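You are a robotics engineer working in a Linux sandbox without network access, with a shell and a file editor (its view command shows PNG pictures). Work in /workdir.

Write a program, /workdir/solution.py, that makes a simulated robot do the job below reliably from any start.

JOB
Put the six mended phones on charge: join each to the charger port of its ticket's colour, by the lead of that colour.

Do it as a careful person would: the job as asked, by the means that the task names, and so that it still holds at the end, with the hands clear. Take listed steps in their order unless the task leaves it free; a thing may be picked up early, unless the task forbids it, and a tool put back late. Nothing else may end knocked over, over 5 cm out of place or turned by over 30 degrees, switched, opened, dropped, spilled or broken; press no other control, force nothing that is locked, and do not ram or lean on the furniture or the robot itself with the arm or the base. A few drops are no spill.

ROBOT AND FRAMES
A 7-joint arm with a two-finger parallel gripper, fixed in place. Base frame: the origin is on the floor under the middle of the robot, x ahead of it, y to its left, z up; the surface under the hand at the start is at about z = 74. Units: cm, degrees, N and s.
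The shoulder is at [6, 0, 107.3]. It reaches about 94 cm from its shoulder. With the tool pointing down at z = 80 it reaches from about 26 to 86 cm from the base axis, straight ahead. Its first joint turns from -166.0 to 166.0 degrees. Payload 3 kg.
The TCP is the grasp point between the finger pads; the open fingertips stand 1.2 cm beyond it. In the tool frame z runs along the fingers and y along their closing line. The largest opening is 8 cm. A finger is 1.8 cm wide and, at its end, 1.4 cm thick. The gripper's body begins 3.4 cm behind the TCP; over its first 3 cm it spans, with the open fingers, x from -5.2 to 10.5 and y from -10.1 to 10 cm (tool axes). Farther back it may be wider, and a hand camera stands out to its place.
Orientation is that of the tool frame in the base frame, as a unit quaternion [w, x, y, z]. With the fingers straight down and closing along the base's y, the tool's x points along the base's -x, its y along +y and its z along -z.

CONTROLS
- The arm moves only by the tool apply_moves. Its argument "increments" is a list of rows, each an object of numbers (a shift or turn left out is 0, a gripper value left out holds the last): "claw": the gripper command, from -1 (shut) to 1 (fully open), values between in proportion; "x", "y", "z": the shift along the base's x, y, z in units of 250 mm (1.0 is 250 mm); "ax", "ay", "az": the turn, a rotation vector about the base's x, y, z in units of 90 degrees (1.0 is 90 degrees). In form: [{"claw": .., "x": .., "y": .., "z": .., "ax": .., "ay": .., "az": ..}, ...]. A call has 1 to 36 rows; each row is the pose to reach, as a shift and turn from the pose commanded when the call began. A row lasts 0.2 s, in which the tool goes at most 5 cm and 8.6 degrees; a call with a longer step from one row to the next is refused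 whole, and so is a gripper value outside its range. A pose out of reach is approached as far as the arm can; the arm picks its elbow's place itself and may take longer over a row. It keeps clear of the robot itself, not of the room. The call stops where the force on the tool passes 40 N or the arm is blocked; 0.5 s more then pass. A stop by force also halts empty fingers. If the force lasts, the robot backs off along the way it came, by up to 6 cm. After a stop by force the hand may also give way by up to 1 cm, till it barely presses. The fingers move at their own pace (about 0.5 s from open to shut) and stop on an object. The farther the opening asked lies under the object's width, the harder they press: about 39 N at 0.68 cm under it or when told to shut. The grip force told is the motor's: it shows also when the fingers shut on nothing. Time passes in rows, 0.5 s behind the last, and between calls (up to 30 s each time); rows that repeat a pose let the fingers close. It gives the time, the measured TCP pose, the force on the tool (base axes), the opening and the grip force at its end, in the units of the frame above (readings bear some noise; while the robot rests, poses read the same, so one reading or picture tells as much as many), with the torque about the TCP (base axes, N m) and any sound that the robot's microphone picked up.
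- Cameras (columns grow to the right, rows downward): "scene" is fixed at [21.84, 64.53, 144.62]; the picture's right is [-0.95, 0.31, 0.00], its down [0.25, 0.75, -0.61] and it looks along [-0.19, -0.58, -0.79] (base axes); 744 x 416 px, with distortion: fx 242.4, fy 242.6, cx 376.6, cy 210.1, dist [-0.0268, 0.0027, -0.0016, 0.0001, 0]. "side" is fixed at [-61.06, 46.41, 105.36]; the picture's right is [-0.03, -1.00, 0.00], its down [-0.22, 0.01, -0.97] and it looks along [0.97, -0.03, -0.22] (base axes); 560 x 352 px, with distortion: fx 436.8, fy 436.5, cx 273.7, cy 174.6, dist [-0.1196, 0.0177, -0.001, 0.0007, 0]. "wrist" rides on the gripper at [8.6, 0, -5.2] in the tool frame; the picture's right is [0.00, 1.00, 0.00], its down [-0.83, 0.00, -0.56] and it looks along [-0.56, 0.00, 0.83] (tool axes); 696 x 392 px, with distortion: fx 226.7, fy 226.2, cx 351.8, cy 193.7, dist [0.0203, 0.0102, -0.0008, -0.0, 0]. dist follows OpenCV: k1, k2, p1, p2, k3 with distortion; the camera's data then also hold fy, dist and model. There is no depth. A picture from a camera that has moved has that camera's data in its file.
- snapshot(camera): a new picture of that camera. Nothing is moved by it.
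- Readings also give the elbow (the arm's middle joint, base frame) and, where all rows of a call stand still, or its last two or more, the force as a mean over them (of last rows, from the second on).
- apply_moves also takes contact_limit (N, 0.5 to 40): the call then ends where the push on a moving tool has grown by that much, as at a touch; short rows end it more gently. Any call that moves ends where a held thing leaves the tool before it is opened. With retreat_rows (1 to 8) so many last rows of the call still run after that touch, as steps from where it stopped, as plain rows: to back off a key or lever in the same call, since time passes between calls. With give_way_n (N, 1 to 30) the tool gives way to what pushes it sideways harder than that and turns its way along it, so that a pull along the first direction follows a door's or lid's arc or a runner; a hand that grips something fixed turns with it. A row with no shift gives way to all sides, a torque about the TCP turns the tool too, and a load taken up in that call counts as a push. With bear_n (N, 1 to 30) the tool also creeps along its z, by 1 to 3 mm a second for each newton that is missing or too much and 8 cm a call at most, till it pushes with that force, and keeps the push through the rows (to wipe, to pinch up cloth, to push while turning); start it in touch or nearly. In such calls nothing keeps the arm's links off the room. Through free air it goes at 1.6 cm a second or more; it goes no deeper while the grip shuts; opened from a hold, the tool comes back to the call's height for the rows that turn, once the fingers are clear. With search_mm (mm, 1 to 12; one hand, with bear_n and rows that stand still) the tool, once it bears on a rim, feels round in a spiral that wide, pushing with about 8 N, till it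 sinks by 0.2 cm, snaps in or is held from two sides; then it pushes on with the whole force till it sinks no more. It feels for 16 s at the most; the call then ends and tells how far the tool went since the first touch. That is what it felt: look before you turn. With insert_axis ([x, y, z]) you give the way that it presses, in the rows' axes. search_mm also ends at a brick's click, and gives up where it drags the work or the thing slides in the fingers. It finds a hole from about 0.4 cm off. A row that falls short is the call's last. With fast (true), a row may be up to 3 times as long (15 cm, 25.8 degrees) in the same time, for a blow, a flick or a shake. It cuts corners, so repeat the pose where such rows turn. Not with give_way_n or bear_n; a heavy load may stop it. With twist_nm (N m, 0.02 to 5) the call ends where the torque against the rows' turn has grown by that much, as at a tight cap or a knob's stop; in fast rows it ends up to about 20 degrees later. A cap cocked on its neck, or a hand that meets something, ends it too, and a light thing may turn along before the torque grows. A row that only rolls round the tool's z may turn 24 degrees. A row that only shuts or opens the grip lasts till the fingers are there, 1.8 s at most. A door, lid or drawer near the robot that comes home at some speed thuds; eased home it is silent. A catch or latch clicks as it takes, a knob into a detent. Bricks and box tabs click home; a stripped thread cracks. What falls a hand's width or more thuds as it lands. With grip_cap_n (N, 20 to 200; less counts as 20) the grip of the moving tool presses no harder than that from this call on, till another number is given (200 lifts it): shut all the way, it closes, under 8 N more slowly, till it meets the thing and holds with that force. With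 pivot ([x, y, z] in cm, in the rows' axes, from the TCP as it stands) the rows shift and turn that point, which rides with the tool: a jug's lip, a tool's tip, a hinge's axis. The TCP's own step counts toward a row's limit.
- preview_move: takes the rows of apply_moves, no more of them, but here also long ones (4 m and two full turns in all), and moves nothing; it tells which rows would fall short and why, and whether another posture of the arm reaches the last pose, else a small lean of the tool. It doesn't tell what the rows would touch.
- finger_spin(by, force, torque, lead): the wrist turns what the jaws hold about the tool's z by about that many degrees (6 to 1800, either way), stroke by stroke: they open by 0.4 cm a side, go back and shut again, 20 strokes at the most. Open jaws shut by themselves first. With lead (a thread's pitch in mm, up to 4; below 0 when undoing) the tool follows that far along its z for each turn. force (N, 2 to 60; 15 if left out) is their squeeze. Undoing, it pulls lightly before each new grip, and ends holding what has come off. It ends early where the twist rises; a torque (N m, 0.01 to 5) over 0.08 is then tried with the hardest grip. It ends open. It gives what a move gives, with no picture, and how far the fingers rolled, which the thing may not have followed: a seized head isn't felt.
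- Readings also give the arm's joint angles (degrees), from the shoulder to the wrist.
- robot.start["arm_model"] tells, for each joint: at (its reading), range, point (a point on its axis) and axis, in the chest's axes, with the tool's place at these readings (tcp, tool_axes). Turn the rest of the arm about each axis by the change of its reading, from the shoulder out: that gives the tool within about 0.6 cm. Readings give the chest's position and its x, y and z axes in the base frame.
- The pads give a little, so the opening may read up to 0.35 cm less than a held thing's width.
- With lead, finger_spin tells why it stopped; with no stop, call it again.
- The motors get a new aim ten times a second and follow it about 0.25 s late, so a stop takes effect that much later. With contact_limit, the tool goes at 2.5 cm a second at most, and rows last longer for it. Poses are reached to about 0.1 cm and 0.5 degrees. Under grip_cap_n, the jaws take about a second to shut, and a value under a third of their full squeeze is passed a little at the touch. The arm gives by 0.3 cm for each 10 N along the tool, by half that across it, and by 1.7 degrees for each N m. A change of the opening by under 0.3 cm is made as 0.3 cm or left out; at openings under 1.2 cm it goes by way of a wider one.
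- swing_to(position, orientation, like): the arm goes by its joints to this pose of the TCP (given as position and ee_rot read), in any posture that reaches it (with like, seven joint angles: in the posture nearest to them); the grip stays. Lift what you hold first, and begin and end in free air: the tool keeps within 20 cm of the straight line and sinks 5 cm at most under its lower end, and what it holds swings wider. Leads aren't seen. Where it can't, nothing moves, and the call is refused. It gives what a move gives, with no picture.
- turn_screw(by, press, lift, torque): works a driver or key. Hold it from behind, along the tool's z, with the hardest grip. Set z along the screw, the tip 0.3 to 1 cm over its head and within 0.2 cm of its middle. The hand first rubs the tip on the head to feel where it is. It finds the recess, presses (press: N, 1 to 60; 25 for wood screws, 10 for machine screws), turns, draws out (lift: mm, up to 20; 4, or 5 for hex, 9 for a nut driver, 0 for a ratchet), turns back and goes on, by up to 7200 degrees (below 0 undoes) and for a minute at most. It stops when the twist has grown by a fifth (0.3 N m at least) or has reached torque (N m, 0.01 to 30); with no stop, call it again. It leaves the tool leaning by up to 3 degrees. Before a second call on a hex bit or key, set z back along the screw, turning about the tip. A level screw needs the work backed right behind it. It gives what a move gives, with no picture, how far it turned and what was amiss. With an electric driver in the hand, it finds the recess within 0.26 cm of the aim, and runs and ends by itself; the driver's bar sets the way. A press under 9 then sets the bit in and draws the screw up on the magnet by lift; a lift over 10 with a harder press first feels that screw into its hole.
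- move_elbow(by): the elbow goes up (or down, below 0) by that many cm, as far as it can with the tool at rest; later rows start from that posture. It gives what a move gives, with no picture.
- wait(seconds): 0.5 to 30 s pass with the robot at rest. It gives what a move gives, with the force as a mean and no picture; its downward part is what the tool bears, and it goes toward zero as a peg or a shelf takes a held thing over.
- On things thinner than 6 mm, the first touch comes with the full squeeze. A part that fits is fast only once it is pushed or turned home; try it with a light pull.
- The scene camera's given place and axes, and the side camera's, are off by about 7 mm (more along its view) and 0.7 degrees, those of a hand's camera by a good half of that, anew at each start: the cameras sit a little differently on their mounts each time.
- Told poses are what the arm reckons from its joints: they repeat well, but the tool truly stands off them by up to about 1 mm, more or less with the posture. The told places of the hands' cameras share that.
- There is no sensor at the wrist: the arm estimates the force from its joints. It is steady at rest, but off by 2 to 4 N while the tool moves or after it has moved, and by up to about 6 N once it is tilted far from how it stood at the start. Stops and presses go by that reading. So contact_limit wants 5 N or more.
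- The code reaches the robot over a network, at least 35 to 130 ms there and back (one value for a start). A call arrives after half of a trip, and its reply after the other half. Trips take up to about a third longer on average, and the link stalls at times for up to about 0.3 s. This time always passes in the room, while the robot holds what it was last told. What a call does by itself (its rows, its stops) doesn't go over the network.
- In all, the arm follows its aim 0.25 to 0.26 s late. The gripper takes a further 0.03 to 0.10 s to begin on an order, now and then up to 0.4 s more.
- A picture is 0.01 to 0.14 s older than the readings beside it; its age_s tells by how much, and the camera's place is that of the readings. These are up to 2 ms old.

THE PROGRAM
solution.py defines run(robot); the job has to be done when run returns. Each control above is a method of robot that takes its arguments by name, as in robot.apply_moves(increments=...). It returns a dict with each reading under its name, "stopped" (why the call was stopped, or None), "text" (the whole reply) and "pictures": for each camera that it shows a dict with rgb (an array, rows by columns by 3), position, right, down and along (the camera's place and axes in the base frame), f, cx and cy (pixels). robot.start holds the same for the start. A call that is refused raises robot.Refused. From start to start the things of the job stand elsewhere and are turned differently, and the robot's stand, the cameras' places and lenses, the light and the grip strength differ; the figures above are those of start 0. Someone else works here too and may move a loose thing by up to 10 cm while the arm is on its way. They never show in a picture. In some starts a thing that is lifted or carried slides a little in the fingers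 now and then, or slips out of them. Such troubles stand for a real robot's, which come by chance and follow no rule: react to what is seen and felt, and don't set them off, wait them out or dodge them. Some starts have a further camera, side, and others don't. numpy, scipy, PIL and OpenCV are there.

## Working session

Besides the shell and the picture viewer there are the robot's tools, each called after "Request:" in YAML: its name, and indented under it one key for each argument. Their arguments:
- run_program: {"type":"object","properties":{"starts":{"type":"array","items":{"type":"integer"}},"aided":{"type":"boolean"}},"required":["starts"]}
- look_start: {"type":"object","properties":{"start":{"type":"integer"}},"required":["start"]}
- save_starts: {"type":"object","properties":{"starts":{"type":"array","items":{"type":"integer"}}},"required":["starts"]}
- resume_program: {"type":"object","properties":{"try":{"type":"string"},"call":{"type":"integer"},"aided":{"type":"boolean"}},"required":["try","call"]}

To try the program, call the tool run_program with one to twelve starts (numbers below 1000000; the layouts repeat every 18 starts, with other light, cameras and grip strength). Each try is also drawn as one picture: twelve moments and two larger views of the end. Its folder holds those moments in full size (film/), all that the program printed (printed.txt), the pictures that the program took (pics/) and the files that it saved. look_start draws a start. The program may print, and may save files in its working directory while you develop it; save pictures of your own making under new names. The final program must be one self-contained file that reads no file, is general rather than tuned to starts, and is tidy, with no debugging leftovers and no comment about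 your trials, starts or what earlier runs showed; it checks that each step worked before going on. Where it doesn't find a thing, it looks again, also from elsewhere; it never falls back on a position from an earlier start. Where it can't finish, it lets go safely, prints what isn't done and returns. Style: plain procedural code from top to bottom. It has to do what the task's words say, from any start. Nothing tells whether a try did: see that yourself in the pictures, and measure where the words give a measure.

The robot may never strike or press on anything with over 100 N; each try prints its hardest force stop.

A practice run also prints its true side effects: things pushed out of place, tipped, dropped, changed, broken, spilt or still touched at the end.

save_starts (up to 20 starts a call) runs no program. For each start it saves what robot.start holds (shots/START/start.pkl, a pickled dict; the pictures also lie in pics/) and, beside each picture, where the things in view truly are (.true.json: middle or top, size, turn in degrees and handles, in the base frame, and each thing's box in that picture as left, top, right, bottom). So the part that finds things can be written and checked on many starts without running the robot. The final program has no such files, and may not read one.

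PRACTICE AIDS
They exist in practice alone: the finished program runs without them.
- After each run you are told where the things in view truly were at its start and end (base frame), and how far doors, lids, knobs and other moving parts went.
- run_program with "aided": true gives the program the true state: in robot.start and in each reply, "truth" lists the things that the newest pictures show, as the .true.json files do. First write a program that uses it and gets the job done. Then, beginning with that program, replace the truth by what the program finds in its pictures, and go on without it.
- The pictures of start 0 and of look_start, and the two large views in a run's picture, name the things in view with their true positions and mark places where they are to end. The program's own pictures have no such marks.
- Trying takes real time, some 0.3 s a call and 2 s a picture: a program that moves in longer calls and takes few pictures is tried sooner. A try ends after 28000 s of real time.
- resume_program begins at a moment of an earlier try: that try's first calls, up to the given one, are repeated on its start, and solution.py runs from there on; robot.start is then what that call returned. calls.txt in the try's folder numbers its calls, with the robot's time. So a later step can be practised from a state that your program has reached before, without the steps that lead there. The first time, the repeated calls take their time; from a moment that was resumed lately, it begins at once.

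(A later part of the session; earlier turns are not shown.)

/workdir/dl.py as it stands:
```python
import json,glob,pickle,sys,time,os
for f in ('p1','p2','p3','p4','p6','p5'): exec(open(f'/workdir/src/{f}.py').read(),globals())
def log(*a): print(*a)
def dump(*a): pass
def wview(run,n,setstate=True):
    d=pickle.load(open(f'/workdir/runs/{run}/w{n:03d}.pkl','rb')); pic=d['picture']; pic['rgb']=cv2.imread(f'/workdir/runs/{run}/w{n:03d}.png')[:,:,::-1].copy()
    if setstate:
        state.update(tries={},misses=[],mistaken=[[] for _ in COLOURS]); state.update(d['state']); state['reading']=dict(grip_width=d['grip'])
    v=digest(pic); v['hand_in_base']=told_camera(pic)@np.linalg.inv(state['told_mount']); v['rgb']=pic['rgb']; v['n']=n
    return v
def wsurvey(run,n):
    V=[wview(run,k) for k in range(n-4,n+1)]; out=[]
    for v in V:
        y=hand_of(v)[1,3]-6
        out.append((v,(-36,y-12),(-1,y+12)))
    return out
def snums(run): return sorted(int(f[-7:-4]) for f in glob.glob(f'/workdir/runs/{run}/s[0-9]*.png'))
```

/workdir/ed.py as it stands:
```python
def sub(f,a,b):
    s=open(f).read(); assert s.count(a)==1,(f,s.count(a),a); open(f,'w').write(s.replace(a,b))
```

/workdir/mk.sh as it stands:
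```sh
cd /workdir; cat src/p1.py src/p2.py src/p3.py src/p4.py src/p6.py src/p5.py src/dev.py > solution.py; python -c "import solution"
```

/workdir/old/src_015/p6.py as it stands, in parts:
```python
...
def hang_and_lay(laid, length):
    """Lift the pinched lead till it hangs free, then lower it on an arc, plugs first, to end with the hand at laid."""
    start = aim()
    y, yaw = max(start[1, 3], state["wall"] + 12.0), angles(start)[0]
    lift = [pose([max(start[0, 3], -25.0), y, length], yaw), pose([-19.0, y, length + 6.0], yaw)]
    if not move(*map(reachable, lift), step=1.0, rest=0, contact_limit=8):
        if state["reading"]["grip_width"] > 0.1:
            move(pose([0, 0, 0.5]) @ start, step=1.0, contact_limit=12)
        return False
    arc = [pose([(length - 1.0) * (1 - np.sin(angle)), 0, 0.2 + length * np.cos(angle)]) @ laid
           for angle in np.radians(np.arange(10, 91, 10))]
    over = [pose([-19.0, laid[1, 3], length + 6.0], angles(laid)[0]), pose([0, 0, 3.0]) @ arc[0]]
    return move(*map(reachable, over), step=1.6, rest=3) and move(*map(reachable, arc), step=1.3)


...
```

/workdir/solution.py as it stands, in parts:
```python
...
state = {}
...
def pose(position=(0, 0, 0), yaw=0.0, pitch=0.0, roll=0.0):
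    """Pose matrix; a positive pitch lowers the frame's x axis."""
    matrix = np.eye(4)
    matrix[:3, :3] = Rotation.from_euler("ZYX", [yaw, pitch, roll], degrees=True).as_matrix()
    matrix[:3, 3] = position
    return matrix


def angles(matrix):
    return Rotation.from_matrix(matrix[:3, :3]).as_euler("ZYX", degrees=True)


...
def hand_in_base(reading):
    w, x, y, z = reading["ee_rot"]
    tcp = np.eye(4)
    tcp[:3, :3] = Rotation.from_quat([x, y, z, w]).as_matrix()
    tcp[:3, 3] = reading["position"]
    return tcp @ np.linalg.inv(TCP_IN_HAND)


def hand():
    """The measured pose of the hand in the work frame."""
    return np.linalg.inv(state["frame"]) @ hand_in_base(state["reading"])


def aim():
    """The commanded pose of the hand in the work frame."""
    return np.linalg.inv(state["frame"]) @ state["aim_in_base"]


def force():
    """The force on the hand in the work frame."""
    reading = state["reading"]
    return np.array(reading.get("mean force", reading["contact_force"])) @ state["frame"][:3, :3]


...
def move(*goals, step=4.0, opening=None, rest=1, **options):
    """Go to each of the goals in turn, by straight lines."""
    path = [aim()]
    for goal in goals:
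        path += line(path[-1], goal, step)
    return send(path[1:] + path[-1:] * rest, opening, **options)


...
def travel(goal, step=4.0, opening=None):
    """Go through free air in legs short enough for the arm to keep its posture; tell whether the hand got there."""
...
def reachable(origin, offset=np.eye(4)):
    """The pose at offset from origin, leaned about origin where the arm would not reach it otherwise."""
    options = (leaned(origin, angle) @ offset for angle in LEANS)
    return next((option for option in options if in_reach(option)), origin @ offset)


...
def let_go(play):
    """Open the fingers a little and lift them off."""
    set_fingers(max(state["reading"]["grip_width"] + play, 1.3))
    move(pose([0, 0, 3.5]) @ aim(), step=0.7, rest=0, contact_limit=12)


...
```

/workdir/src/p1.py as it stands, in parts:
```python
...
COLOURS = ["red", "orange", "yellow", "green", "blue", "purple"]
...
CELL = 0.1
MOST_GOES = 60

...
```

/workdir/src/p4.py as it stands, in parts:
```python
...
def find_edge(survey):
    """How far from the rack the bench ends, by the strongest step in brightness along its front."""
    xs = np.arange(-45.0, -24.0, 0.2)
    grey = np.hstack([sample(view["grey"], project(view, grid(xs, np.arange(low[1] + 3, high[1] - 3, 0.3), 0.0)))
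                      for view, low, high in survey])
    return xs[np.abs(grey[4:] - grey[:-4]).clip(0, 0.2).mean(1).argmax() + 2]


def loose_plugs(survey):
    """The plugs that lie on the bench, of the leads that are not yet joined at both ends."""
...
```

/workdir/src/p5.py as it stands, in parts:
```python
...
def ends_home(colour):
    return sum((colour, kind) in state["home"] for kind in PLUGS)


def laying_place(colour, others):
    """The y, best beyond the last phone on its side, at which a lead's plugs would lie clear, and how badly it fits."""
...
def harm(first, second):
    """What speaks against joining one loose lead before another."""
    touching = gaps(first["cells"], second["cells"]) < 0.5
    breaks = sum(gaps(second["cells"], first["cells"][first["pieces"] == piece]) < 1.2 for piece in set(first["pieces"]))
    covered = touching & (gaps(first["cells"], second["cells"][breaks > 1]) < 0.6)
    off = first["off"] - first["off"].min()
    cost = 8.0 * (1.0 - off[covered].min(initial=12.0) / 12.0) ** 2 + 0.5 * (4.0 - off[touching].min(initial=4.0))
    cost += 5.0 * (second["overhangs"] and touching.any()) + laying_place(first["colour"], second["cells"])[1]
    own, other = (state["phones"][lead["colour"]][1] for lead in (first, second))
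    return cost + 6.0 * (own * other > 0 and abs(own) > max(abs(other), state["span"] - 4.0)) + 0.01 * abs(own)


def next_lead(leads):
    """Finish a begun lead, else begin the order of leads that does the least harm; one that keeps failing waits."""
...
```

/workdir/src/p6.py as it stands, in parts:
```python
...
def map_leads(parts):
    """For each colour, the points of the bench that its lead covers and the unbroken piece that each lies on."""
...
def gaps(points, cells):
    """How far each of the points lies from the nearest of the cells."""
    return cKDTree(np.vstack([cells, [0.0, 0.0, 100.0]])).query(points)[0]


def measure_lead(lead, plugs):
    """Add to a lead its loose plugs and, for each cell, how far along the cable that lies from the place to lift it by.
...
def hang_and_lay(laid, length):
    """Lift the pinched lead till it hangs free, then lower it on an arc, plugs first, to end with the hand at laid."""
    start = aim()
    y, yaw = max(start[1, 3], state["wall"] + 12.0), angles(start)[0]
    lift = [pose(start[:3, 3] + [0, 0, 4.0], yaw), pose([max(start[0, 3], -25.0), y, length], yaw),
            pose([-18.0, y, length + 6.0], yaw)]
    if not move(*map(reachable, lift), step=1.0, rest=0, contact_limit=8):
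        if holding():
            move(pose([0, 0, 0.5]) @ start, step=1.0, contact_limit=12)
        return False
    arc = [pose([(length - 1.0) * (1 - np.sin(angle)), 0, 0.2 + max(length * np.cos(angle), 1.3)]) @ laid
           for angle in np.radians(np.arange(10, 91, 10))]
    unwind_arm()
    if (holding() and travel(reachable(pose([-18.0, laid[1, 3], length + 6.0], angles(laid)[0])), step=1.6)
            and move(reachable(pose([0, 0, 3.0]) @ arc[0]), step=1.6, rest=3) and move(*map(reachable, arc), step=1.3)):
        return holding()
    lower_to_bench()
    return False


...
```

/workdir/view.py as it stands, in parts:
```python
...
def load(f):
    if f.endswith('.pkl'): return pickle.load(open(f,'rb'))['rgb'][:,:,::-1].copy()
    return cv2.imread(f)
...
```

View /workdir/v/a.png

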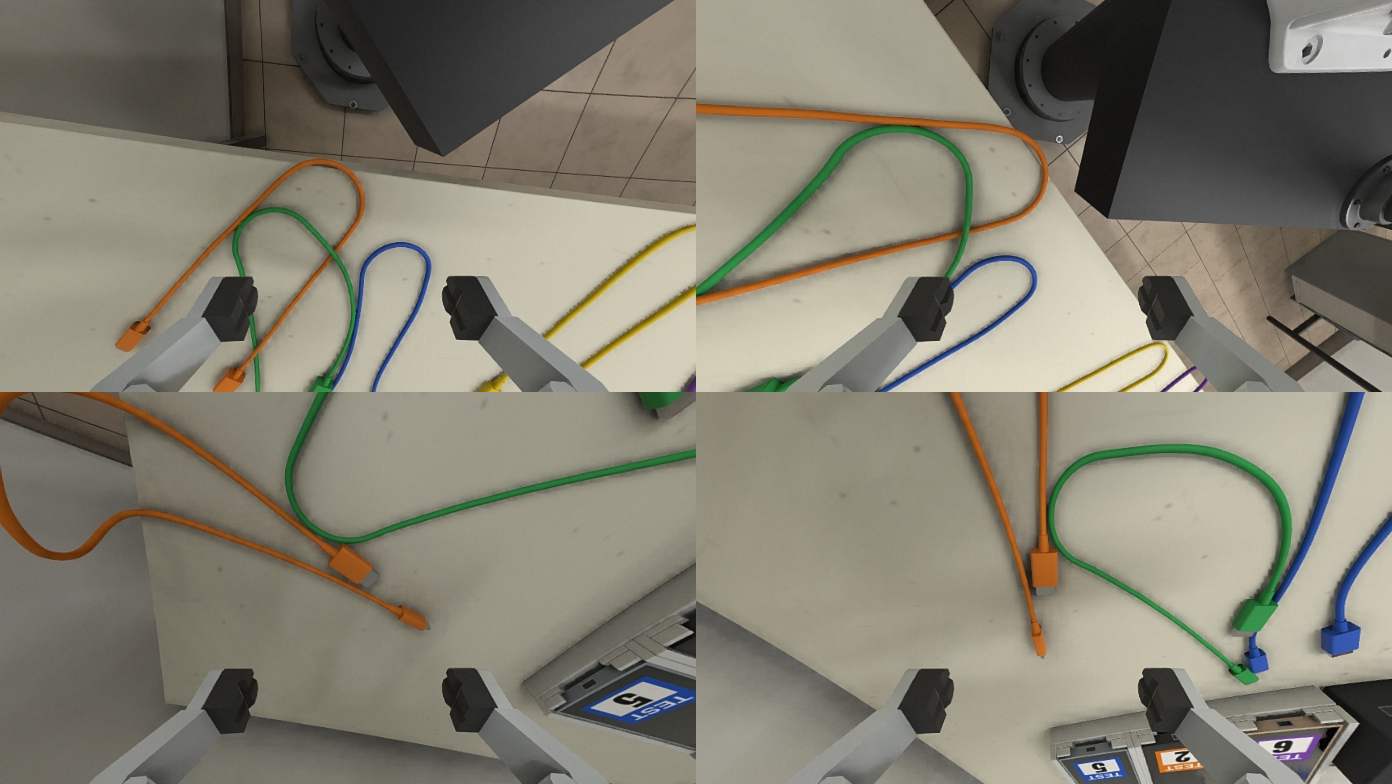

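```bash
cd /workdir && sh mk.sh && python - <<'E'
import pickle,base64
st=pickle.load(open('runs/030_start81/w043.pkl','rb'))['state']
open('solution.py','a').write(f'''
import base64
def shot(tag):
    rb=state['robot']
    for cam in ('wrist','scene'):
        cv2.imwrite(f'x_{{tag}}_{{cam}}.png',rb.snapshot(camera=cam)['pictures'][cam]['rgb'][:,:,::-1])
    print(tag,state['reading']['grip_width'],force().round(1),hand()[:3,3].round(1))
def run(robot):
    state.update(robot=robot, reading=robot.start, aim_in_base=hand_in_base(robot.start))
    state.update(pickle.loads(base64.b64decode({base64.b64encode(pickle.dumps(st))!r})))
    start=aim(); length=24.9; laid=pose([state['edge']+3.0,-32,0],90)
    y, yaw = max(start[1, 3], state["wall"] + 12.0), angles(start)[0]
    lift = [pose(start[:3, 3] + [0, 0, 4.0], yaw), pose([max(start[0, 3], -25.0), y, length], yaw), pose([-18.0, y, length + 6.0], yaw)]
    shot(0)
    for k,g in enumerate(lift):
        g=reachable(g); print(angles(g).round()); move(g,step=1.0,rest=0,contact_limit=8); shot(k+1)
    arc = [pose([(length - 1.0) * (1 - np.sin(angle)), 0, 0.2 + max(length * np.cos(angle), 1.3)]) @ laid for angle in np.radians(np.arange(10, 91, 10))]
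    travel(reachable(pose([-18.0, laid[1, 3], length + 6.0], angles(laid)[0])), step=1.6); shot(4)
    move(reachable(pose([0, 0, 3.0]) @ arc[0]), step=1.6, rest=3)
    A=list(map(reachable, arc)); print([angles(a).round().tolist() for a in A])
    move(*A[:5], step=1.3); shot(5); move(*A[5:],step=1.3); shot(6); let_go(1.0); shot(7)
''')
E
python -c "import solution"
```

```text
(no output)
```

Request:
resume_program:
  try: "030_start81"
  call: 237

```text
start 81: the program ran to its end; ended at 352 s after 39 calls; force stops 0; side effects: ch lead orange is still touched; picture: runs/031_start81/film.png
truly, at the start (base frame, cm): yellow lead middle [12.0, 41.5, 74.2]; wide yellow plug middle [22.2, 48.6, 74.4], turned -67.0 degrees; slim yellow plug middle [24.2, 43.8, 74.3], turned -67.0 degrees; red lead middle [-7.9, 66.8, 74.2]; wide red plug middle [2.9, 73.0, 74.4], turned -72.0 degrees; slim red plug middle [4.5, 68.0, 74.3], turned -72.0 degrees; green lead middle [30.2, 19.2, 74.4]; wide green plug middle [34.6, 31.3, 74.4], turned -33.0 degrees; slim green plug middle [39.2, 27.3, 74.3], turned -31.0 degrees; purple lead middle [1.2, 48.8, 74.2]; wide purple plug middle [7.8, 59.3, 74.4], turned -44.0 degrees; slim purple plug middle [11.5, 55.6, 74.3], turned -44.0 degrees; orange lead middle [30.8, 16.6, 74.3]; wide orange plug middle [40.9, 23.8, 74.5], turned -59.0 degrees; slim orange plug middle [42.9, 19.0, 74.3], turned -63.0 degrees; blue lead middle [28.9, 31.5, 74.2]
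truly, at the end (base frame, cm): yellow lead middle [12.0, 41.5, 74.2]; wide yellow plug middle [22.2, 48.6, 74.4], turned -67.0 degrees; slim yellow plug middle [24.2, 43.8, 74.3], turned -67.0 degrees; red lead middle [13.1, 57.6, 75.3]; wide red plug middle [26.5, 58.7, 76.4], turned -45.0 degrees; slim red plug middle [15.3, 70.0, 76.6], turned -45.0 degrees; green lead middle [35.3, 25.7, 74.2]; wide green plug middle [36.4, 33.6, 74.4], turned -64.0 degrees; slim green plug middle [41.6, 38.6, 74.3], turned -14.0 degrees; purple lead middle [1.3, 48.7, 74.2]; wide purple plug middle [7.8, 59.3, 74.4], turned -44.0 degrees; slim purple plug middle [11.7, 55.6, 74.3], turned -39.0 degrees; orange lead middle [33.5, 14.1, 76.1]; wide orange plug middle [38.5, 17.7, 74.4], turned -66.0 degrees; slim orange plug middle [45.2, 21.5, 74.7], turned 118.0 degrees; blue lead middle [28.9, 31.6, 74.2]
0 0.21 [ 0.6 -0.3 -4.8] [-32.7 -17.    0.6]
[59. 17. 21.]
1 0.21 [ 1.2  2.  -4.8] [-32.7 -17.    4.6]
[55.  0.  0.]
2 0.21 [ 1.7 -0.  -1.9] [-25.  -17.1  24.9]
[55.  0.  0.]
3 0.21 [-0.3  0.  -1.7] [-18.  -17.1  30.9]
4 0.21 [ 1.   1.1 -1.2] [-18.1 -32.   30.8]
[[90.0, 0.0, 0.0], [90.0, 0.0, 0.0], [90.0, 0.0, 0.0], [90.0, 0.0, 0.0], [90.0, 0.0, 0.0], [90.0, -3.0, 7.0], [90.0, -3.0, 7.0], [90.0, -3.0, 7.0], [90.0, -3.0, 7.0]]
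5 0.21 [ 1.1 -0.6  0.3] [-24.6 -32.   16.2]
6 0.21 [ 0.8 -0.6  0.2] [-30.2 -32.    1.5]
7 1.33 [-0.  -0.3 -3.2] [-30.2 -32.1   5. ]
```

```bash
cd /workdir && python - <<'E'
import cv2,numpy as np
r='/workdir/runs/031_start81/'
im=[cv2.resize(cv2.imread(r+f'x_{n}_wrist.png')[60:392,130:570],None,fx=0.85,fy=0.85,interpolation=cv2.INTER_AREA) for n in range(8)]
sc=[cv2.resize(cv2.imread(r+f'x_{n}_scene.png')[170:390,40:332],(374,282),interpolation=cv2.INTER_CUBIC) for n in range(8)]
cv2.imwrite('/workdir/v/a.png',np.vstack([np.hstack(im[:4]),np.hstack(sc[:4]),np.hstack(im[4:]),np.hstack(sc[4:])]))
E
```

```text
(no output)
```

View /workdir/v/a.png

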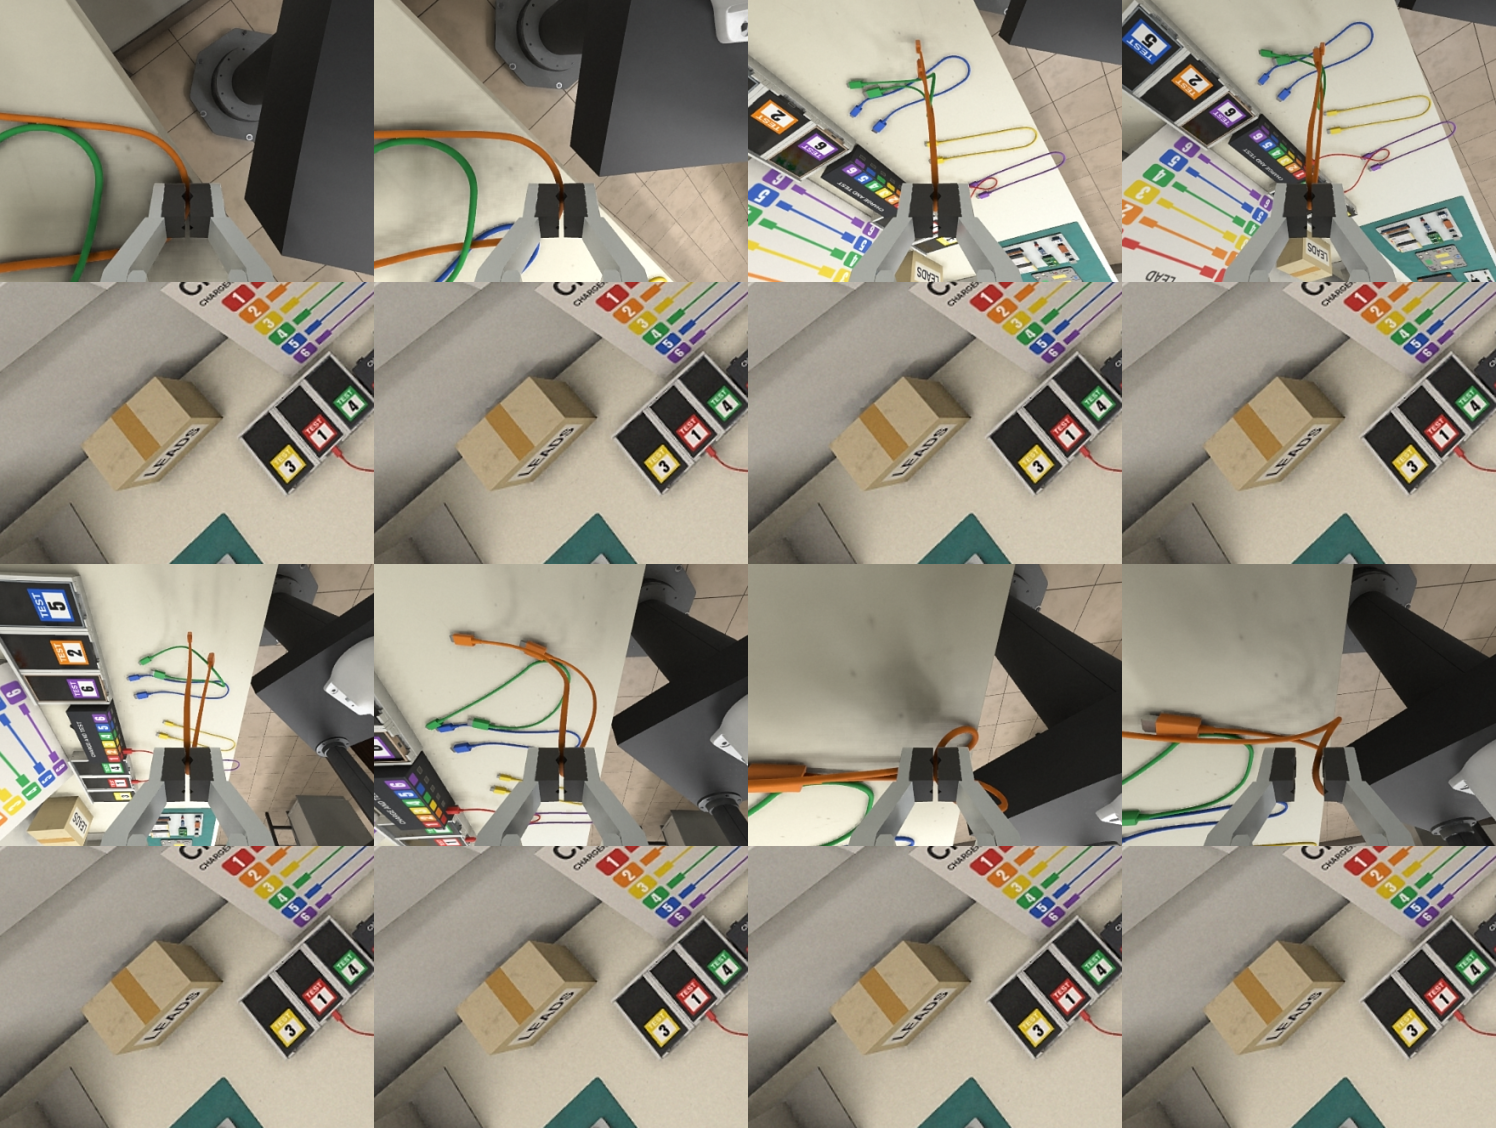

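```bash
cd /workdir && python - <<'E'
s=open('solution.py').read()
i=s.index('    shot(0)\n')
s=s[:i]+'''    move(*map(reachable,lift),step=1.0,rest=0,contact_limit=8)
    arc = [pose([(length - 1.0) * (1 - np.sin(angle)), 0, 0.2 + max(length * np.cos(angle), 1.3)]) @ laid for angle in np.radians(np.arange(10, 81, 10))]
    travel(reachable(pose([-18.0, laid[1, 3], length + 6.0], angles(laid)[0])), step=1.6)
    move(reachable(pose([0, 0, 3.0]) @ arc[0]), step=1.6, rest=3); shot(0)
    A=list(map(reachable, arc))
    move(*A[:3], step=1.3); shot(1); move(*A[3:6], step=1.3); shot(2); move(*A[6:7],step=1.3); shot(3); move(*A[7:],step=1.3); shot(4); let_go(1.0); shot(5)
    move(reachable(pose([-24,-28,14],90,10)),opening=8); shot(6)
    move(reachable(pose([-24,-32,12],150,10)),opening=8); shot(7)
'''
s=s.replace("for cam in ('wrist','scene')","for cam in ('wrist',)")
open('solution.py','w').write(s)
E
```

```text
(no output)
```

Request:
resume_program:
  try: "030_start81"
  call: 237

```text
start 81: the program ran to its end; ended at 357 s after 35 calls; force stops 0; side effects: none; picture: runs/032_start81/film.png
truly, at the start (base frame, cm): yellow lead middle [12.0, 41.5, 74.2]; wide yellow plug middle [22.2, 48.6, 74.4], turned -67.0 degrees; slim yellow plug middle [24.2, 43.8, 74.3], turned -67.0 degrees; red lead middle [-7.9, 66.8, 74.2]; wide red plug middle [2.9, 73.0, 74.4], turned -72.0 degrees; slim red plug middle [4.5, 68.0, 74.3], turned -72.0 degrees; green lead middle [30.2, 19.2, 74.4]; wide green plug middle [34.6, 31.3, 74.4], turned -33.0 degrees; slim green plug middle [39.2, 27.3, 74.3], turned -31.0 degrees; purple lead middle [1.2, 48.8, 74.2]; wide purple plug middle [7.8, 59.3, 74.4], turned -44.0 degrees; slim purple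 plug middle [11.5, 55.6, 74.3], turned -44.0 degrees; orange lead middle [30.8, 16.6, 74.3]; wide orange plug middle [40.9, 23.8, 74.5], turned -59.0 degrees; slim orange plug middle [42.9, 19.0, 74.3], turned -63.0 degrees; blue lead middle [28.9, 31.5, 74.2]
truly, at the end (base frame, cm): yellow lead middle [12.0, 41.5, 74.2]; wide yellow plug middle [22.2, 48.6, 74.4], turned -67.0 degrees; slim yellow plug middle [24.2, 43.8, 74.3], turned -67.0 degrees; red lead middle [13.1, 57.6, 75.3]; wide red plug middle [26.5, 58.7, 76.4], turned -45.0 degrees; slim red plug middle [15.3, 70.0, 76.6], turned -45.0 degrees; green lead middle [40.4, 20.9, 74.3]; wide green plug middle [37.9, 32.8, 74.4], turned 10.0 degrees; slim green plug middle [39.9, 32.8, 74.3], turned 19.0 degrees; purple lead middle [1.3, 48.7, 74.2]; wide purple plug middle [7.8, 59.3, 74.4], turned -44.0 degrees; slim purple plug middle [11.7, 55.6, 74.3], turned -39.0 degrees; orange lead middle [35.9, 13.1, 74.7]; wide orange plug middle [44.6, 17.9, 74.6], turned -53.0 degrees; slim orange plug middle [45.7, 22.4, 74.4], turned -51.0 degrees; blue lead middle [28.9, 31.6, 74.2]
0 0.21 [-0.1 -1.2  0.3] [-10.5 -32.   27.7]
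1 0.21 [ 1.1 -0.3  0.1] [-18.3 -32.   21.7]
2 0.21 [ 1.2 -0.4 -0.2] [-27.  -32.   12.6]
3 0.21 [ 1.4 -0.4  0.4] [-28.8 -32.    8.7]
4 0.21 [ 0.8 -0.   0. ] [-29.9 -32.    4.5]
5 1.33 [ 1.9 -0.5 -1.9] [-29.9 -32.    8. ]
6 8.01 [ 0.9 -1.6 -3.5] [-24.1 -27.9  14. ]
7 8.01 [ 1.1 -0.3 -0.4] [-24. -32.  12.]
```

```bash
cd /workdir && cat > mx.py <<'E'
import cv2,numpy as np,sys,glob
fs=sorted(glob.glob(f'/workdir/runs/{sys.argv[1]}/x_*_wrist.png'))
im=[cv2.resize(cv2.imread(f)[0:340,100:600],None,fx=0.72,fy=0.72,interpolation=cv2.INTER_AREA) for f in fs]
while len(im)%4: im.append(im[0]*0)
cv2.imwrite('/workdir/v/a.png',np.vstack([np.hstack(im[i:i+4]) for i in range(0,len(im),4)]))
E
python mx.py 032_start81
```

```text
(no output)
```

View /workdir/v/a.png

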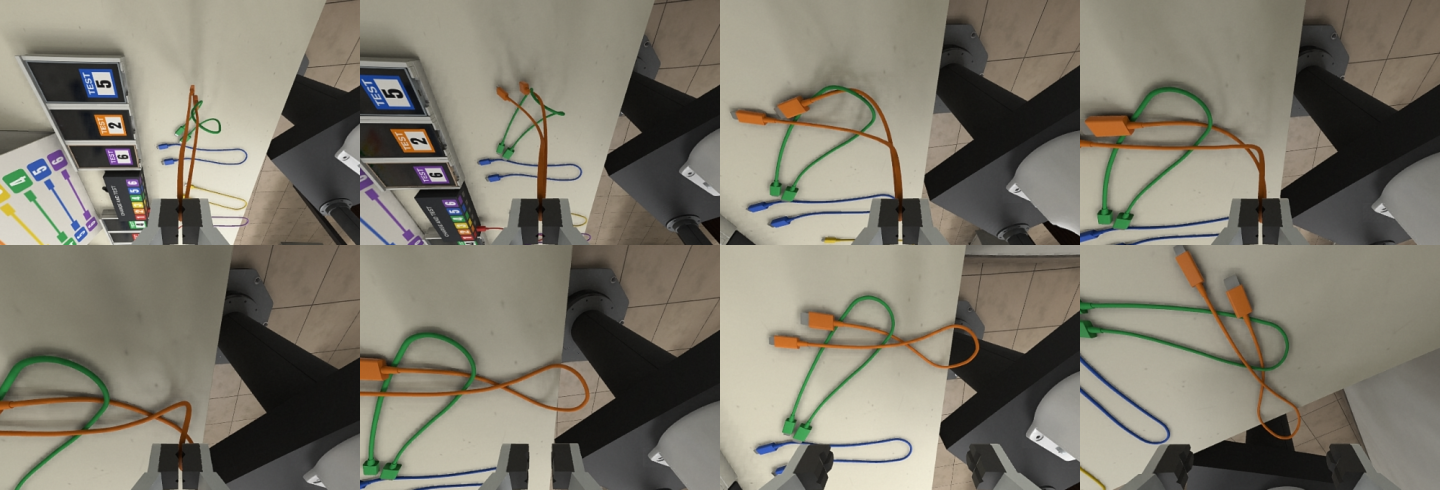

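```bash
cd /workdir && python - <<'E'
from ed import sub
sub('src/p6.py','''0.2 + max(length * np.cos(angle), 1.3)]) @ laid
           for angle in np.radians(np.arange(10, 91, 10))]''','''0.2 + length * np.cos(angle)]) @ laid
           for angle in np.radians(np.arange(10, 81, 10))]''')
sub('src/p6.py','then lower it on an arc, plugs first, to end with the hand at laid.','then lower it on an arc, plugs first, to end just over laid.')
sub('src/p5.py','''    cost += 5.0 * (second["overhangs"] and touching.any()) + laying''','''    cost += 3.0 * covered.any() + 5.0 * (second["overhangs"] and touching.any()) + laying''')
sub('src/p1.py','MOST_GOES = 60','MOST_GOES = 80')
E
cat > t_order.py <<'E'
exec(open('dl.py').read())
def log(*a): print(*a,end=' ')
for run,k in [a.split(':') for a in sys.argv[1:]]:
    S=wsurvey(run,snums(run)[int(k)]); state.setdefault('edge',find_edge(S)); plugs,leads=loose_plugs(S),map_leads(S)
    seen=[l for l in leads if len(l['cells']) and ends_home(l['colour'])<2]
    for l in seen: measure_lead(l,plugs)
    print(run,k,end=' '); next_lead(seen); print()
E
python t_order.py 030_start81:2 030_start81:3 030_start81:4 027_start61:9 027_start61:3 027_start61:6; grep costs runs/030_start81/log.txt | sed -n 3,5p; grep costs runs/027_start61/log.txt | sed -n '4p;7p;10p'; sh mk.sh
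```

```text
030_start81 2   costs {'o': 5.8, 'y': 6.4, 'g': 0.0, 'b': 14.9, 'p': 2.3} 
030_start81 3   costs {'o': 0.0, 'y': 6.4, 'g': 1.5, 'b': 16.0, 'p': 3.5} 
030_start81 4   costs {'o': 0.5, 'y': 6.4, 'g': 1.8, 'b': 15.3, 'p': 2.8} 
027_start61 9   costs {'y': 6.2, 'g': 0.0, 'b': 0.7} 
027_start61 3   costs {'r': 0.5, 'y': 14.7, 'g': 2.2, 'b': 7.0, 'p': 9.6} 
027_start61 6   costs {'y': 6.5, 'g': 0.2, 'b': 7.1, 'p': 0.0} 
  costs {'o': 5.8, 'y': 6.4, 'g': 0.0, 'b': 14.9, 'p': 2.4}
  costs {'o': 0.0, 'y': 6.4, 'g': 1.4, 'b': 16.0, 'p': 3.5}
  costs {'o': 0.5, 'y': 6.4, 'g': 1.9, 'b': 15.4, 'p': 2.9}
  costs {'r': 0.5, 'y': 14.7, 'g': 2.2, 'b': 7.1, 'p': 6.6}
  costs {'y': 6.5, 'g': 0.2, 'b': 7.1, 'p': 0.0}
  costs {'y': 6.2, 'g': 0.0, 'b': 0.9}
```

```bash
cd /workdir && cat > t_harm.py <<'E'
exec(open('dl.py').read())
ims=[]
for run,k,a,b in [x.split(':') for x in sys.argv[1:]]:
    S=wsurvey(run,snums(run)[int(k)]); state.setdefault('edge',find_edge(S)); plugs,leads=loose_plugs(S),map_leads(S)
    A,B=leads[COLOURS.index(a)],leads[COLOURS.index(b)]
    for l in (A,B): measure_lead(l,plugs)
    for first,second in ((A,B),(B,A)):
        touching = gaps(first["cells"], second["cells"]) < 0.5
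        breaks = sum(gaps(second["cells"], first["cells"][first["pieces"] == piece]) < 1.2 for piece in set(first["pieces"]))
        covered = touching & (gaps(first["cells"], second["cells"][breaks > 1]) < 0.6)
        off=first['off']-first['off'].min()
        print(run,k,COLOURS[first['colour']],'pieces',len(set(first['pieces'])),'covered',covered.sum(),off[covered].min(initial=99).round(1),'touch',off[touching].min(initial=99).round(1),'over',second['overhangs'],'place',laying_place(first['colour'],second['cells'])[1].round(1),'harm',round(harm(first,second),1))
    im=np.full((340,340,3),255,np.uint8); c=np.vstack([A['cells'],B['cells']]).mean(0)
    for l,base in((A,0),(B,1)):
        for j,p in enumerate(sorted(set(l['pieces']))):
            q=((l['cells'][l['pieces']==p]-c)[:,:2]*10+170).round().astype(int).clip(0,339); im[q[:,0],q[:,1]]=[(0,60*j%256,255),(255,80*j%256,0)][base]
    ims.append(im)
cv2.imwrite('v/a.png',np.hstack(ims))
E
python t_harm.py 030_start81:3:orange:green 030_start81:4:orange:green 027_start61:9:green:blue 026_start63:3:orange:green
```

```text
030_start81 3 orange pieces 2 covered 38 5.2 touch 5.2 over False place 0.1 harm 5.9
030_start81 3 green pieces 3 covered 69 6.6 touch 0.0 over False place 0.1 harm 6.8
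030_start81 4 orange pieces 2 covered 38 5.7 touch 5.7 over False place 0.1 harm 5.5
030_start81 4 green pieces 3 covered 69 6.6 touch 0.0 over False place 0.1 harm 6.8
027_start61 9 green pieces 4 covered 0 99.0 touch 3.4 over False place 0.1 harm 0.5
027_start61 9 blue pieces 4 covered 0 99.0 touch 2.4 over False place 0.1 harm 1.2
026_start63 3 orange pieces 2 covered 27 5.2 touch 5.2 over False place 0.1 harm 5.9
026_start63 3 green pieces 5 covered 46 6.9 touch 6.9 over False place 0.1 harm 4.6
```

View /workdir/v/a.png

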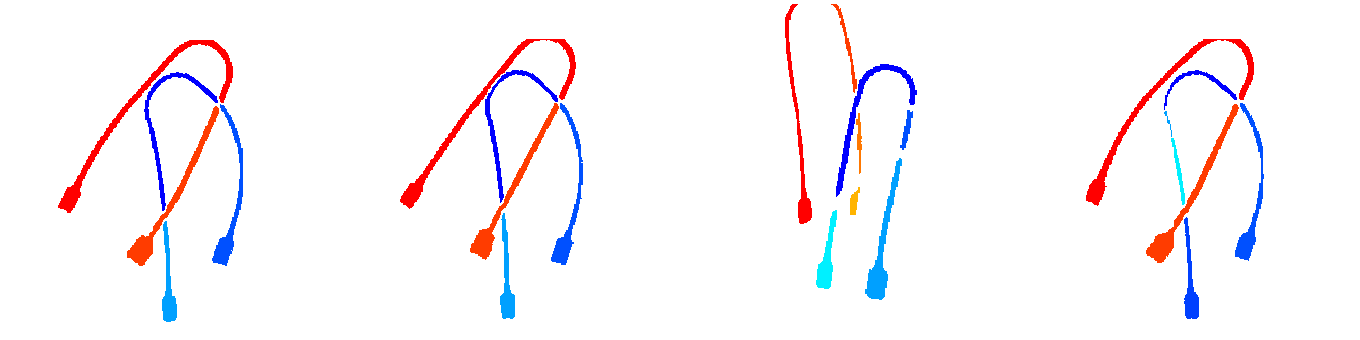

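Request:
run_program:
  starts: [99,117,135,79,102]

```text
start 99: the program ran to its end; ended at 1545 s after 1242 calls; force stops 1, the hardest at 42 N; side effects: none; picture: runs/033_start99/film.png
truly, at the start (base frame, cm): yellow lead middle [12.0, 41.5, 74.2]; wide yellow plug middle [22.2, 48.6, 74.4], turned -67.0 degrees; slim yellow plug middle [24.2, 43.8, 74.3], turned -67.0 degrees; red lead middle [-7.9, 66.8, 74.2]; wide red plug middle [2.9, 73.0, 74.4], turned -72.0 degrees; slim red plug middle [4.4, 68.0, 74.3], turned -72.0 degrees; green lead middle [30.2, 19.2, 74.4]; wide green plug middle [34.5, 31.3, 74.4], turned -33.0 degrees; slim green plug middle [39.2, 27.3, 74.3], turned -31.0 degrees; purple lead middle [1.2, 48.8, 74.2]; wide purple plug middle [7.8, 59.3, 74.4], turned -44.0 degrees; slim purple plug middle [11.5, 55.6, 74.3], turned -44.0 degrees; orange lead middle [30.8, 16.6, 74.3]; wide orange plug middle [40.9, 23.8, 74.5], turned -59.0 degrees; slim orange plug middle [42.9, 19.0, 74.3], turned -63.0 degrees; blue lead middle [28.9, 31.6, 74.2]
truly, at the end (base frame, cm): yellow lead middle [14.3, 59.5, 75.9]; wide yellow plug middle [30.9, 54.3, 76.4], turned -45.0 degrees; slim yellow plug middle [9.2, 76.1, 76.6], turned -44.0 degrees; red lead middle [13.4, 57.3, 75.1]; wide red plug middle [26.4, 58.7, 76.4], turned -47.0 degrees; slim red plug middle [15.3, 70.0, 76.6], turned -45.0 degrees; green lead middle [19.9, 51.0, 75.3]; wide green plug middle [33.1, 52.0, 76.4], turned -42.0 degrees; slim green plug middle [21.4, 63.9, 76.6], turned -44.0 degrees; purple lead middle [32.3, 36.1, 75.0]; wide purple plug middle [37.5, 47.7, 76.4], turned -43.0 degrees; slim purple plug middle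 [42.6, 42.7, 76.6], turned -45.0 degrees; orange lead middle [36.9, 48.5, 78.8]; wide orange plug middle [28.6, 56.5, 76.5], turned -48.0 degrees; slim orange plug middle [48.5, 36.6, 76.6], turned -51.0 degrees; blue lead middle [37.7, 33.8, 75.4]
home 12 t 1544.8

start 117: the program ran to its end; ended at 1677 s after 1322 calls; force stops 0; side effects: none; picture: runs/033_start117/film.png
truly, at the start (base frame, cm): yellow lead middle [12.0, 41.5, 74.2]; wide yellow plug middle [22.2, 48.6, 74.4], turned -67.0 degrees; slim yellow plug middle [24.2, 43.8, 74.3], turned -67.0 degrees; red lead middle [-7.9, 66.8, 74.2]; wide red plug middle [2.9, 73.0, 74.4], turned -72.0 degrees; slim red plug middle [4.4, 68.0, 74.3], turned -72.0 degrees; green lead middle [30.2, 19.2, 74.4]; wide green plug middle [34.5, 31.3, 74.4], turned -33.0 degrees; slim green plug middle [39.2, 27.3, 74.3], turned -31.0 degrees; purple lead middle [1.2, 48.8, 74.2]; wide purple plug middle [7.8, 59.3, 74.4], turned -44.0 degrees; slim purple plug middle [11.5, 55.6, 74.3], turned -44.0 degrees; orange lead middle [30.8, 16.6, 74.3]; wide orange plug middle [40.9, 23.8, 74.5], turned -59.0 degrees; slim orange plug middle [42.9, 19.0, 74.3], turned -63.0 degrees; blue lead middle [28.9, 31.6, 74.2]
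truly, at the end (base frame, cm): yellow lead middle [14.3, 59.5, 75.9]; wide yellow plug middle [30.9, 54.3, 76.4], turned -43.0 degrees; slim yellow plug middle [9.2, 76.1, 76.6], turned -44.0 degrees; red lead middle [13.4, 57.4, 75.1]; wide red plug middle [26.4, 58.7, 76.4], turned -47.0 degrees; slim red plug middle [15.3, 70.0, 76.6], turned -45.0 degrees; green lead middle [19.7, 51.0, 75.2]; wide green plug middle [33.0, 52.2, 76.4], turned -49.0 degrees; slim green plug middle [21.4, 63.9, 76.6], turned -44.0 degrees; purple lead middle [32.3, 36.0, 75.2]; wide purple plug middle [37.5, 47.7, 76.4], turned -43.0 degrees; slim purple plug middle [42.6, 42.7, 76.6], turned -45.0 degrees; orange lead middle [31.9, 39.8, 75.2]; wide orange plug middle [28.7, 56.5, 76.4], turned -44.0 degrees; slim orange plug middle [48.7, 36.5, 76.6], turned -46.0 degrees; blue lead middle [37.6, 34.0, 75.5]
home 12 t 1677.2

start 135: the program ran to its end; ended at 1362 s after 1093 calls; force stops 0; side effects: none; picture: runs/033_start135/film.png
truly, at the start (base frame, cm): yellow lead middle [12.0, 41.5, 74.2]; wide yellow plug middle [22.2, 48.6, 74.4], turned -67.0 degrees; slim yellow plug middle [24.2, 43.8, 74.3], turned -67.0 degrees; red lead middle [-7.9, 66.8, 74.2]; wide red plug middle [2.9, 73.0, 74.4], turned -72.0 degrees; slim red plug middle [4.5, 68.0, 74.3], turned -72.0 degrees; green lead middle [30.2, 19.2, 74.4]; wide green plug middle [34.6, 31.3, 74.4], turned -33.0 degrees; slim green plug middle [39.2, 27.3, 74.3], turned -31.0 degrees; purple lead middle [1.2, 48.8, 74.2]; wide purple plug middle [7.8, 59.3, 74.4], turned -44.0 degrees; slim purple plug middle [11.5, 55.6, 74.3], turned -44.0 degrees; orange lead middle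 [30.8, 16.6, 74.3]; wide orange plug middle [40.9, 23.8, 74.5], turned -59.0 degrees; slim orange plug middle [42.9, 19.0, 74.3], turned -63.0 degrees; blue lead middle [28.9, 31.5, 74.2]
truly, at the end (base frame, cm): yellow lead middle [14.2, 59.3, 76.1]; wide yellow plug middle [30.9, 54.3, 76.4], turned -45.0 degrees; slim yellow plug middle [9.3, 76.0, 76.6], turned -44.0 degrees; red lead middle [13.4, 57.3, 75.1]; wide red plug middle [26.4, 58.7, 76.4], turned -47.0 degrees; slim red plug middle [15.4, 69.9, 76.6], turned -44.0 degrees; green lead middle [20.1, 50.9, 75.1]; wide green plug middle [33.1, 52.0, 76.3], turned -41.0 degrees; slim green plug middle [21.5, 63.8, 76.6], turned -44.0 degrees; purple lead middle [32.0, 36.3, 74.9]; wide purple plug middle [37.5, 47.6, 76.4], turned -42.0 degrees; slim purple plug middle [42.6, 42.7, 76.6], turned -45.0 degrees; orange lead middle [31.9, 39.7, 75.3]; wide orange plug middle [28.6, 56.5, 76.4], turned -47.0 degrees; slim orange plug middle [48.7, 36.6, 76.6], turned -46.0 degrees; blue lead middle [37.7, 33.7, 75.5]
home 12 t 1361.6

start 79: the program ran to its end; ended at 1493 s after 1256 calls; force stops 0; side effects: none; picture: runs/033_start79/film.png
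truly, at the start (base frame, cm): yellow lead middle [19.7, 51.7, 74.2]; wide yellow plug middle [20.1, 64.2, 74.4], turned -14.0 degrees; slim yellow plug middle [25.2, 62.8, 74.3], turned -14.0 degrees; red lead middle [-3.9, 54.3, 74.1]; wide red plug middle [2.1, 65.4, 74.4], turned -40.0 degrees; slim red plug middle [5.6, 61.9, 74.4], turned -38.0 degrees; green lead middle [28.2, 31.4, 74.2]; wide green plug middle [34.0, 42.2, 74.4], turned -48.0 degrees; slim green plug middle [38.3, 38.9, 74.3], turned -42.0 degrees; purple lead middle [6.0, 63.7, 74.2]; wide purple plug middle [13.0, 74.0, 74.4], turned -45.0 degrees; slim purple plug middle [16.5, 70.3, 74.3], turned -45.0 degrees; orange lead middle [34.0, 18.1, 74.1]; wide orange plug middle [38.7, 29.6, 74.4], turned -34.0 degrees; slim orange plug middle [43.0, 26.7, 74.3], turned -34.0 degrees; blue lead middle [29.8, 40.0, 74.3]
truly, at the end (base frame, cm): yellow lead middle [14.2, 66.5, 76.0]; wide yellow plug middle [30.9, 61.4, 76.4], turned -45.0 degrees; slim yellow plug middle [9.2, 83.1, 76.6], turned -44.0 degrees; red lead middle [13.7, 64.2, 75.3]; wide red plug middle [26.5, 65.8, 76.4], turned -45.0 degrees; slim red plug middle [15.3, 77.0, 76.6], turned -44.0 degrees; green lead middle [18.8, 58.3, 75.6]; wide green plug middle [33.1, 59.1, 76.3], turned -42.0 degrees; slim green plug middle [21.4, 71.0, 76.6], turned 135.0 degrees; purple lead middle [31.8, 43.6, 75.1]; wide purple plug middle [37.5, 54.7, 76.4], turned -41.0 degrees; slim purple plug middle [42.6, 49.7, 76.6], turned -45.0 degrees; orange lead middle [31.9, 46.9, 75.0]; wide orange plug middle [28.6, 63.6, 76.4], turned -48.0 degrees; slim orange plug middle [48.7, 43.7, 76.6], turned -46.0 degrees; blue lead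 middle [38.0, 40.3, 75.4]
home 12 t 1493.2

start 102: the program ran to its end; ended at 1647 s after 1288 calls; force stops 0; side effects: none; picture: runs/033_start102/film.png
truly, at the start (base frame, cm): yellow lead middle [40.0, 8.6, 74.2]; wide yellow plug middle [52.2, 6.7, 74.4], turned -111.0 degrees; slim yellow plug middle [50.3, 1.8, 74.3], turned -111.0 degrees; red lead middle [30.2, 33.2, 74.2]; wide red plug middle [41.9, 28.9, 74.4], turned -122.0 degrees; slim red plug middle [39.1, 24.5, 74.3], turned -122.0 degrees; green lead middle [32.1, -16.9, 74.2]; wide green plug middle [43.2, -11.5, 74.4], turned -76.0 degrees; slim green plug middle [44.5, -16.5, 74.3], turned -76.0 degrees; purple lead middle [36.4, 21.3, 74.2]; wide purple plug middle [47.6, 15.9, 74.4], turned -128.0 degrees; slim purple plug middle [44.4, 11.8, 74.3], turned -128.0 degrees; orange lead middle [35.9, -38.5, 74.2]; wide orange plug middle [46.2, -31.5, 74.4], turned -68.0 degrees; slim orange plug middle [48.1, -36.3, 74.3], turned -68.0 degrees; blue lead middle [38.0, -6.6, 74.2]
truly, at the end (base frame, cm): yellow lead middle [47.5, 16.9, 76.1]; wide yellow plug middle [55.2, 1.5, 76.4], turned -91.0 degrees; slim yellow plug middle [55.3, 32.2, 76.6], turned -89.0 degrees; red lead middle [45.7, 14.2, 75.2]; wide red plug middle [55.2, 7.8, 76.4], turned -92.0 degrees; slim red plug middle [55.3, 23.6, 76.6], turned -89.0 degrees; green lead middle [44.8, 8.0, 75.0]; wide green plug middle [55.2, -1.4, 76.3], turned -94.0 degrees; slim green plug middle [55.3, 15.0, 76.6], turned -90.0 degrees; purple lead middle [43.3, -11.9, 75.1]; wide purple plug middle [55.2, -7.8, 76.4], turned -87.0 degrees; slim purple plug middle [55.3, -15.0, 76.6], turned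 -90.0 degrees; orange lead middle [45.6, -9.4, 75.1]; wide orange plug middle [55.2, 4.7, 76.4], turned -93.0 degrees; slim orange plug middle [55.3, -23.6, 76.6], turned -90.0 degrees; blue lead middle [45.8, -17.5, 75.4]
home 12 t 1646.8
```

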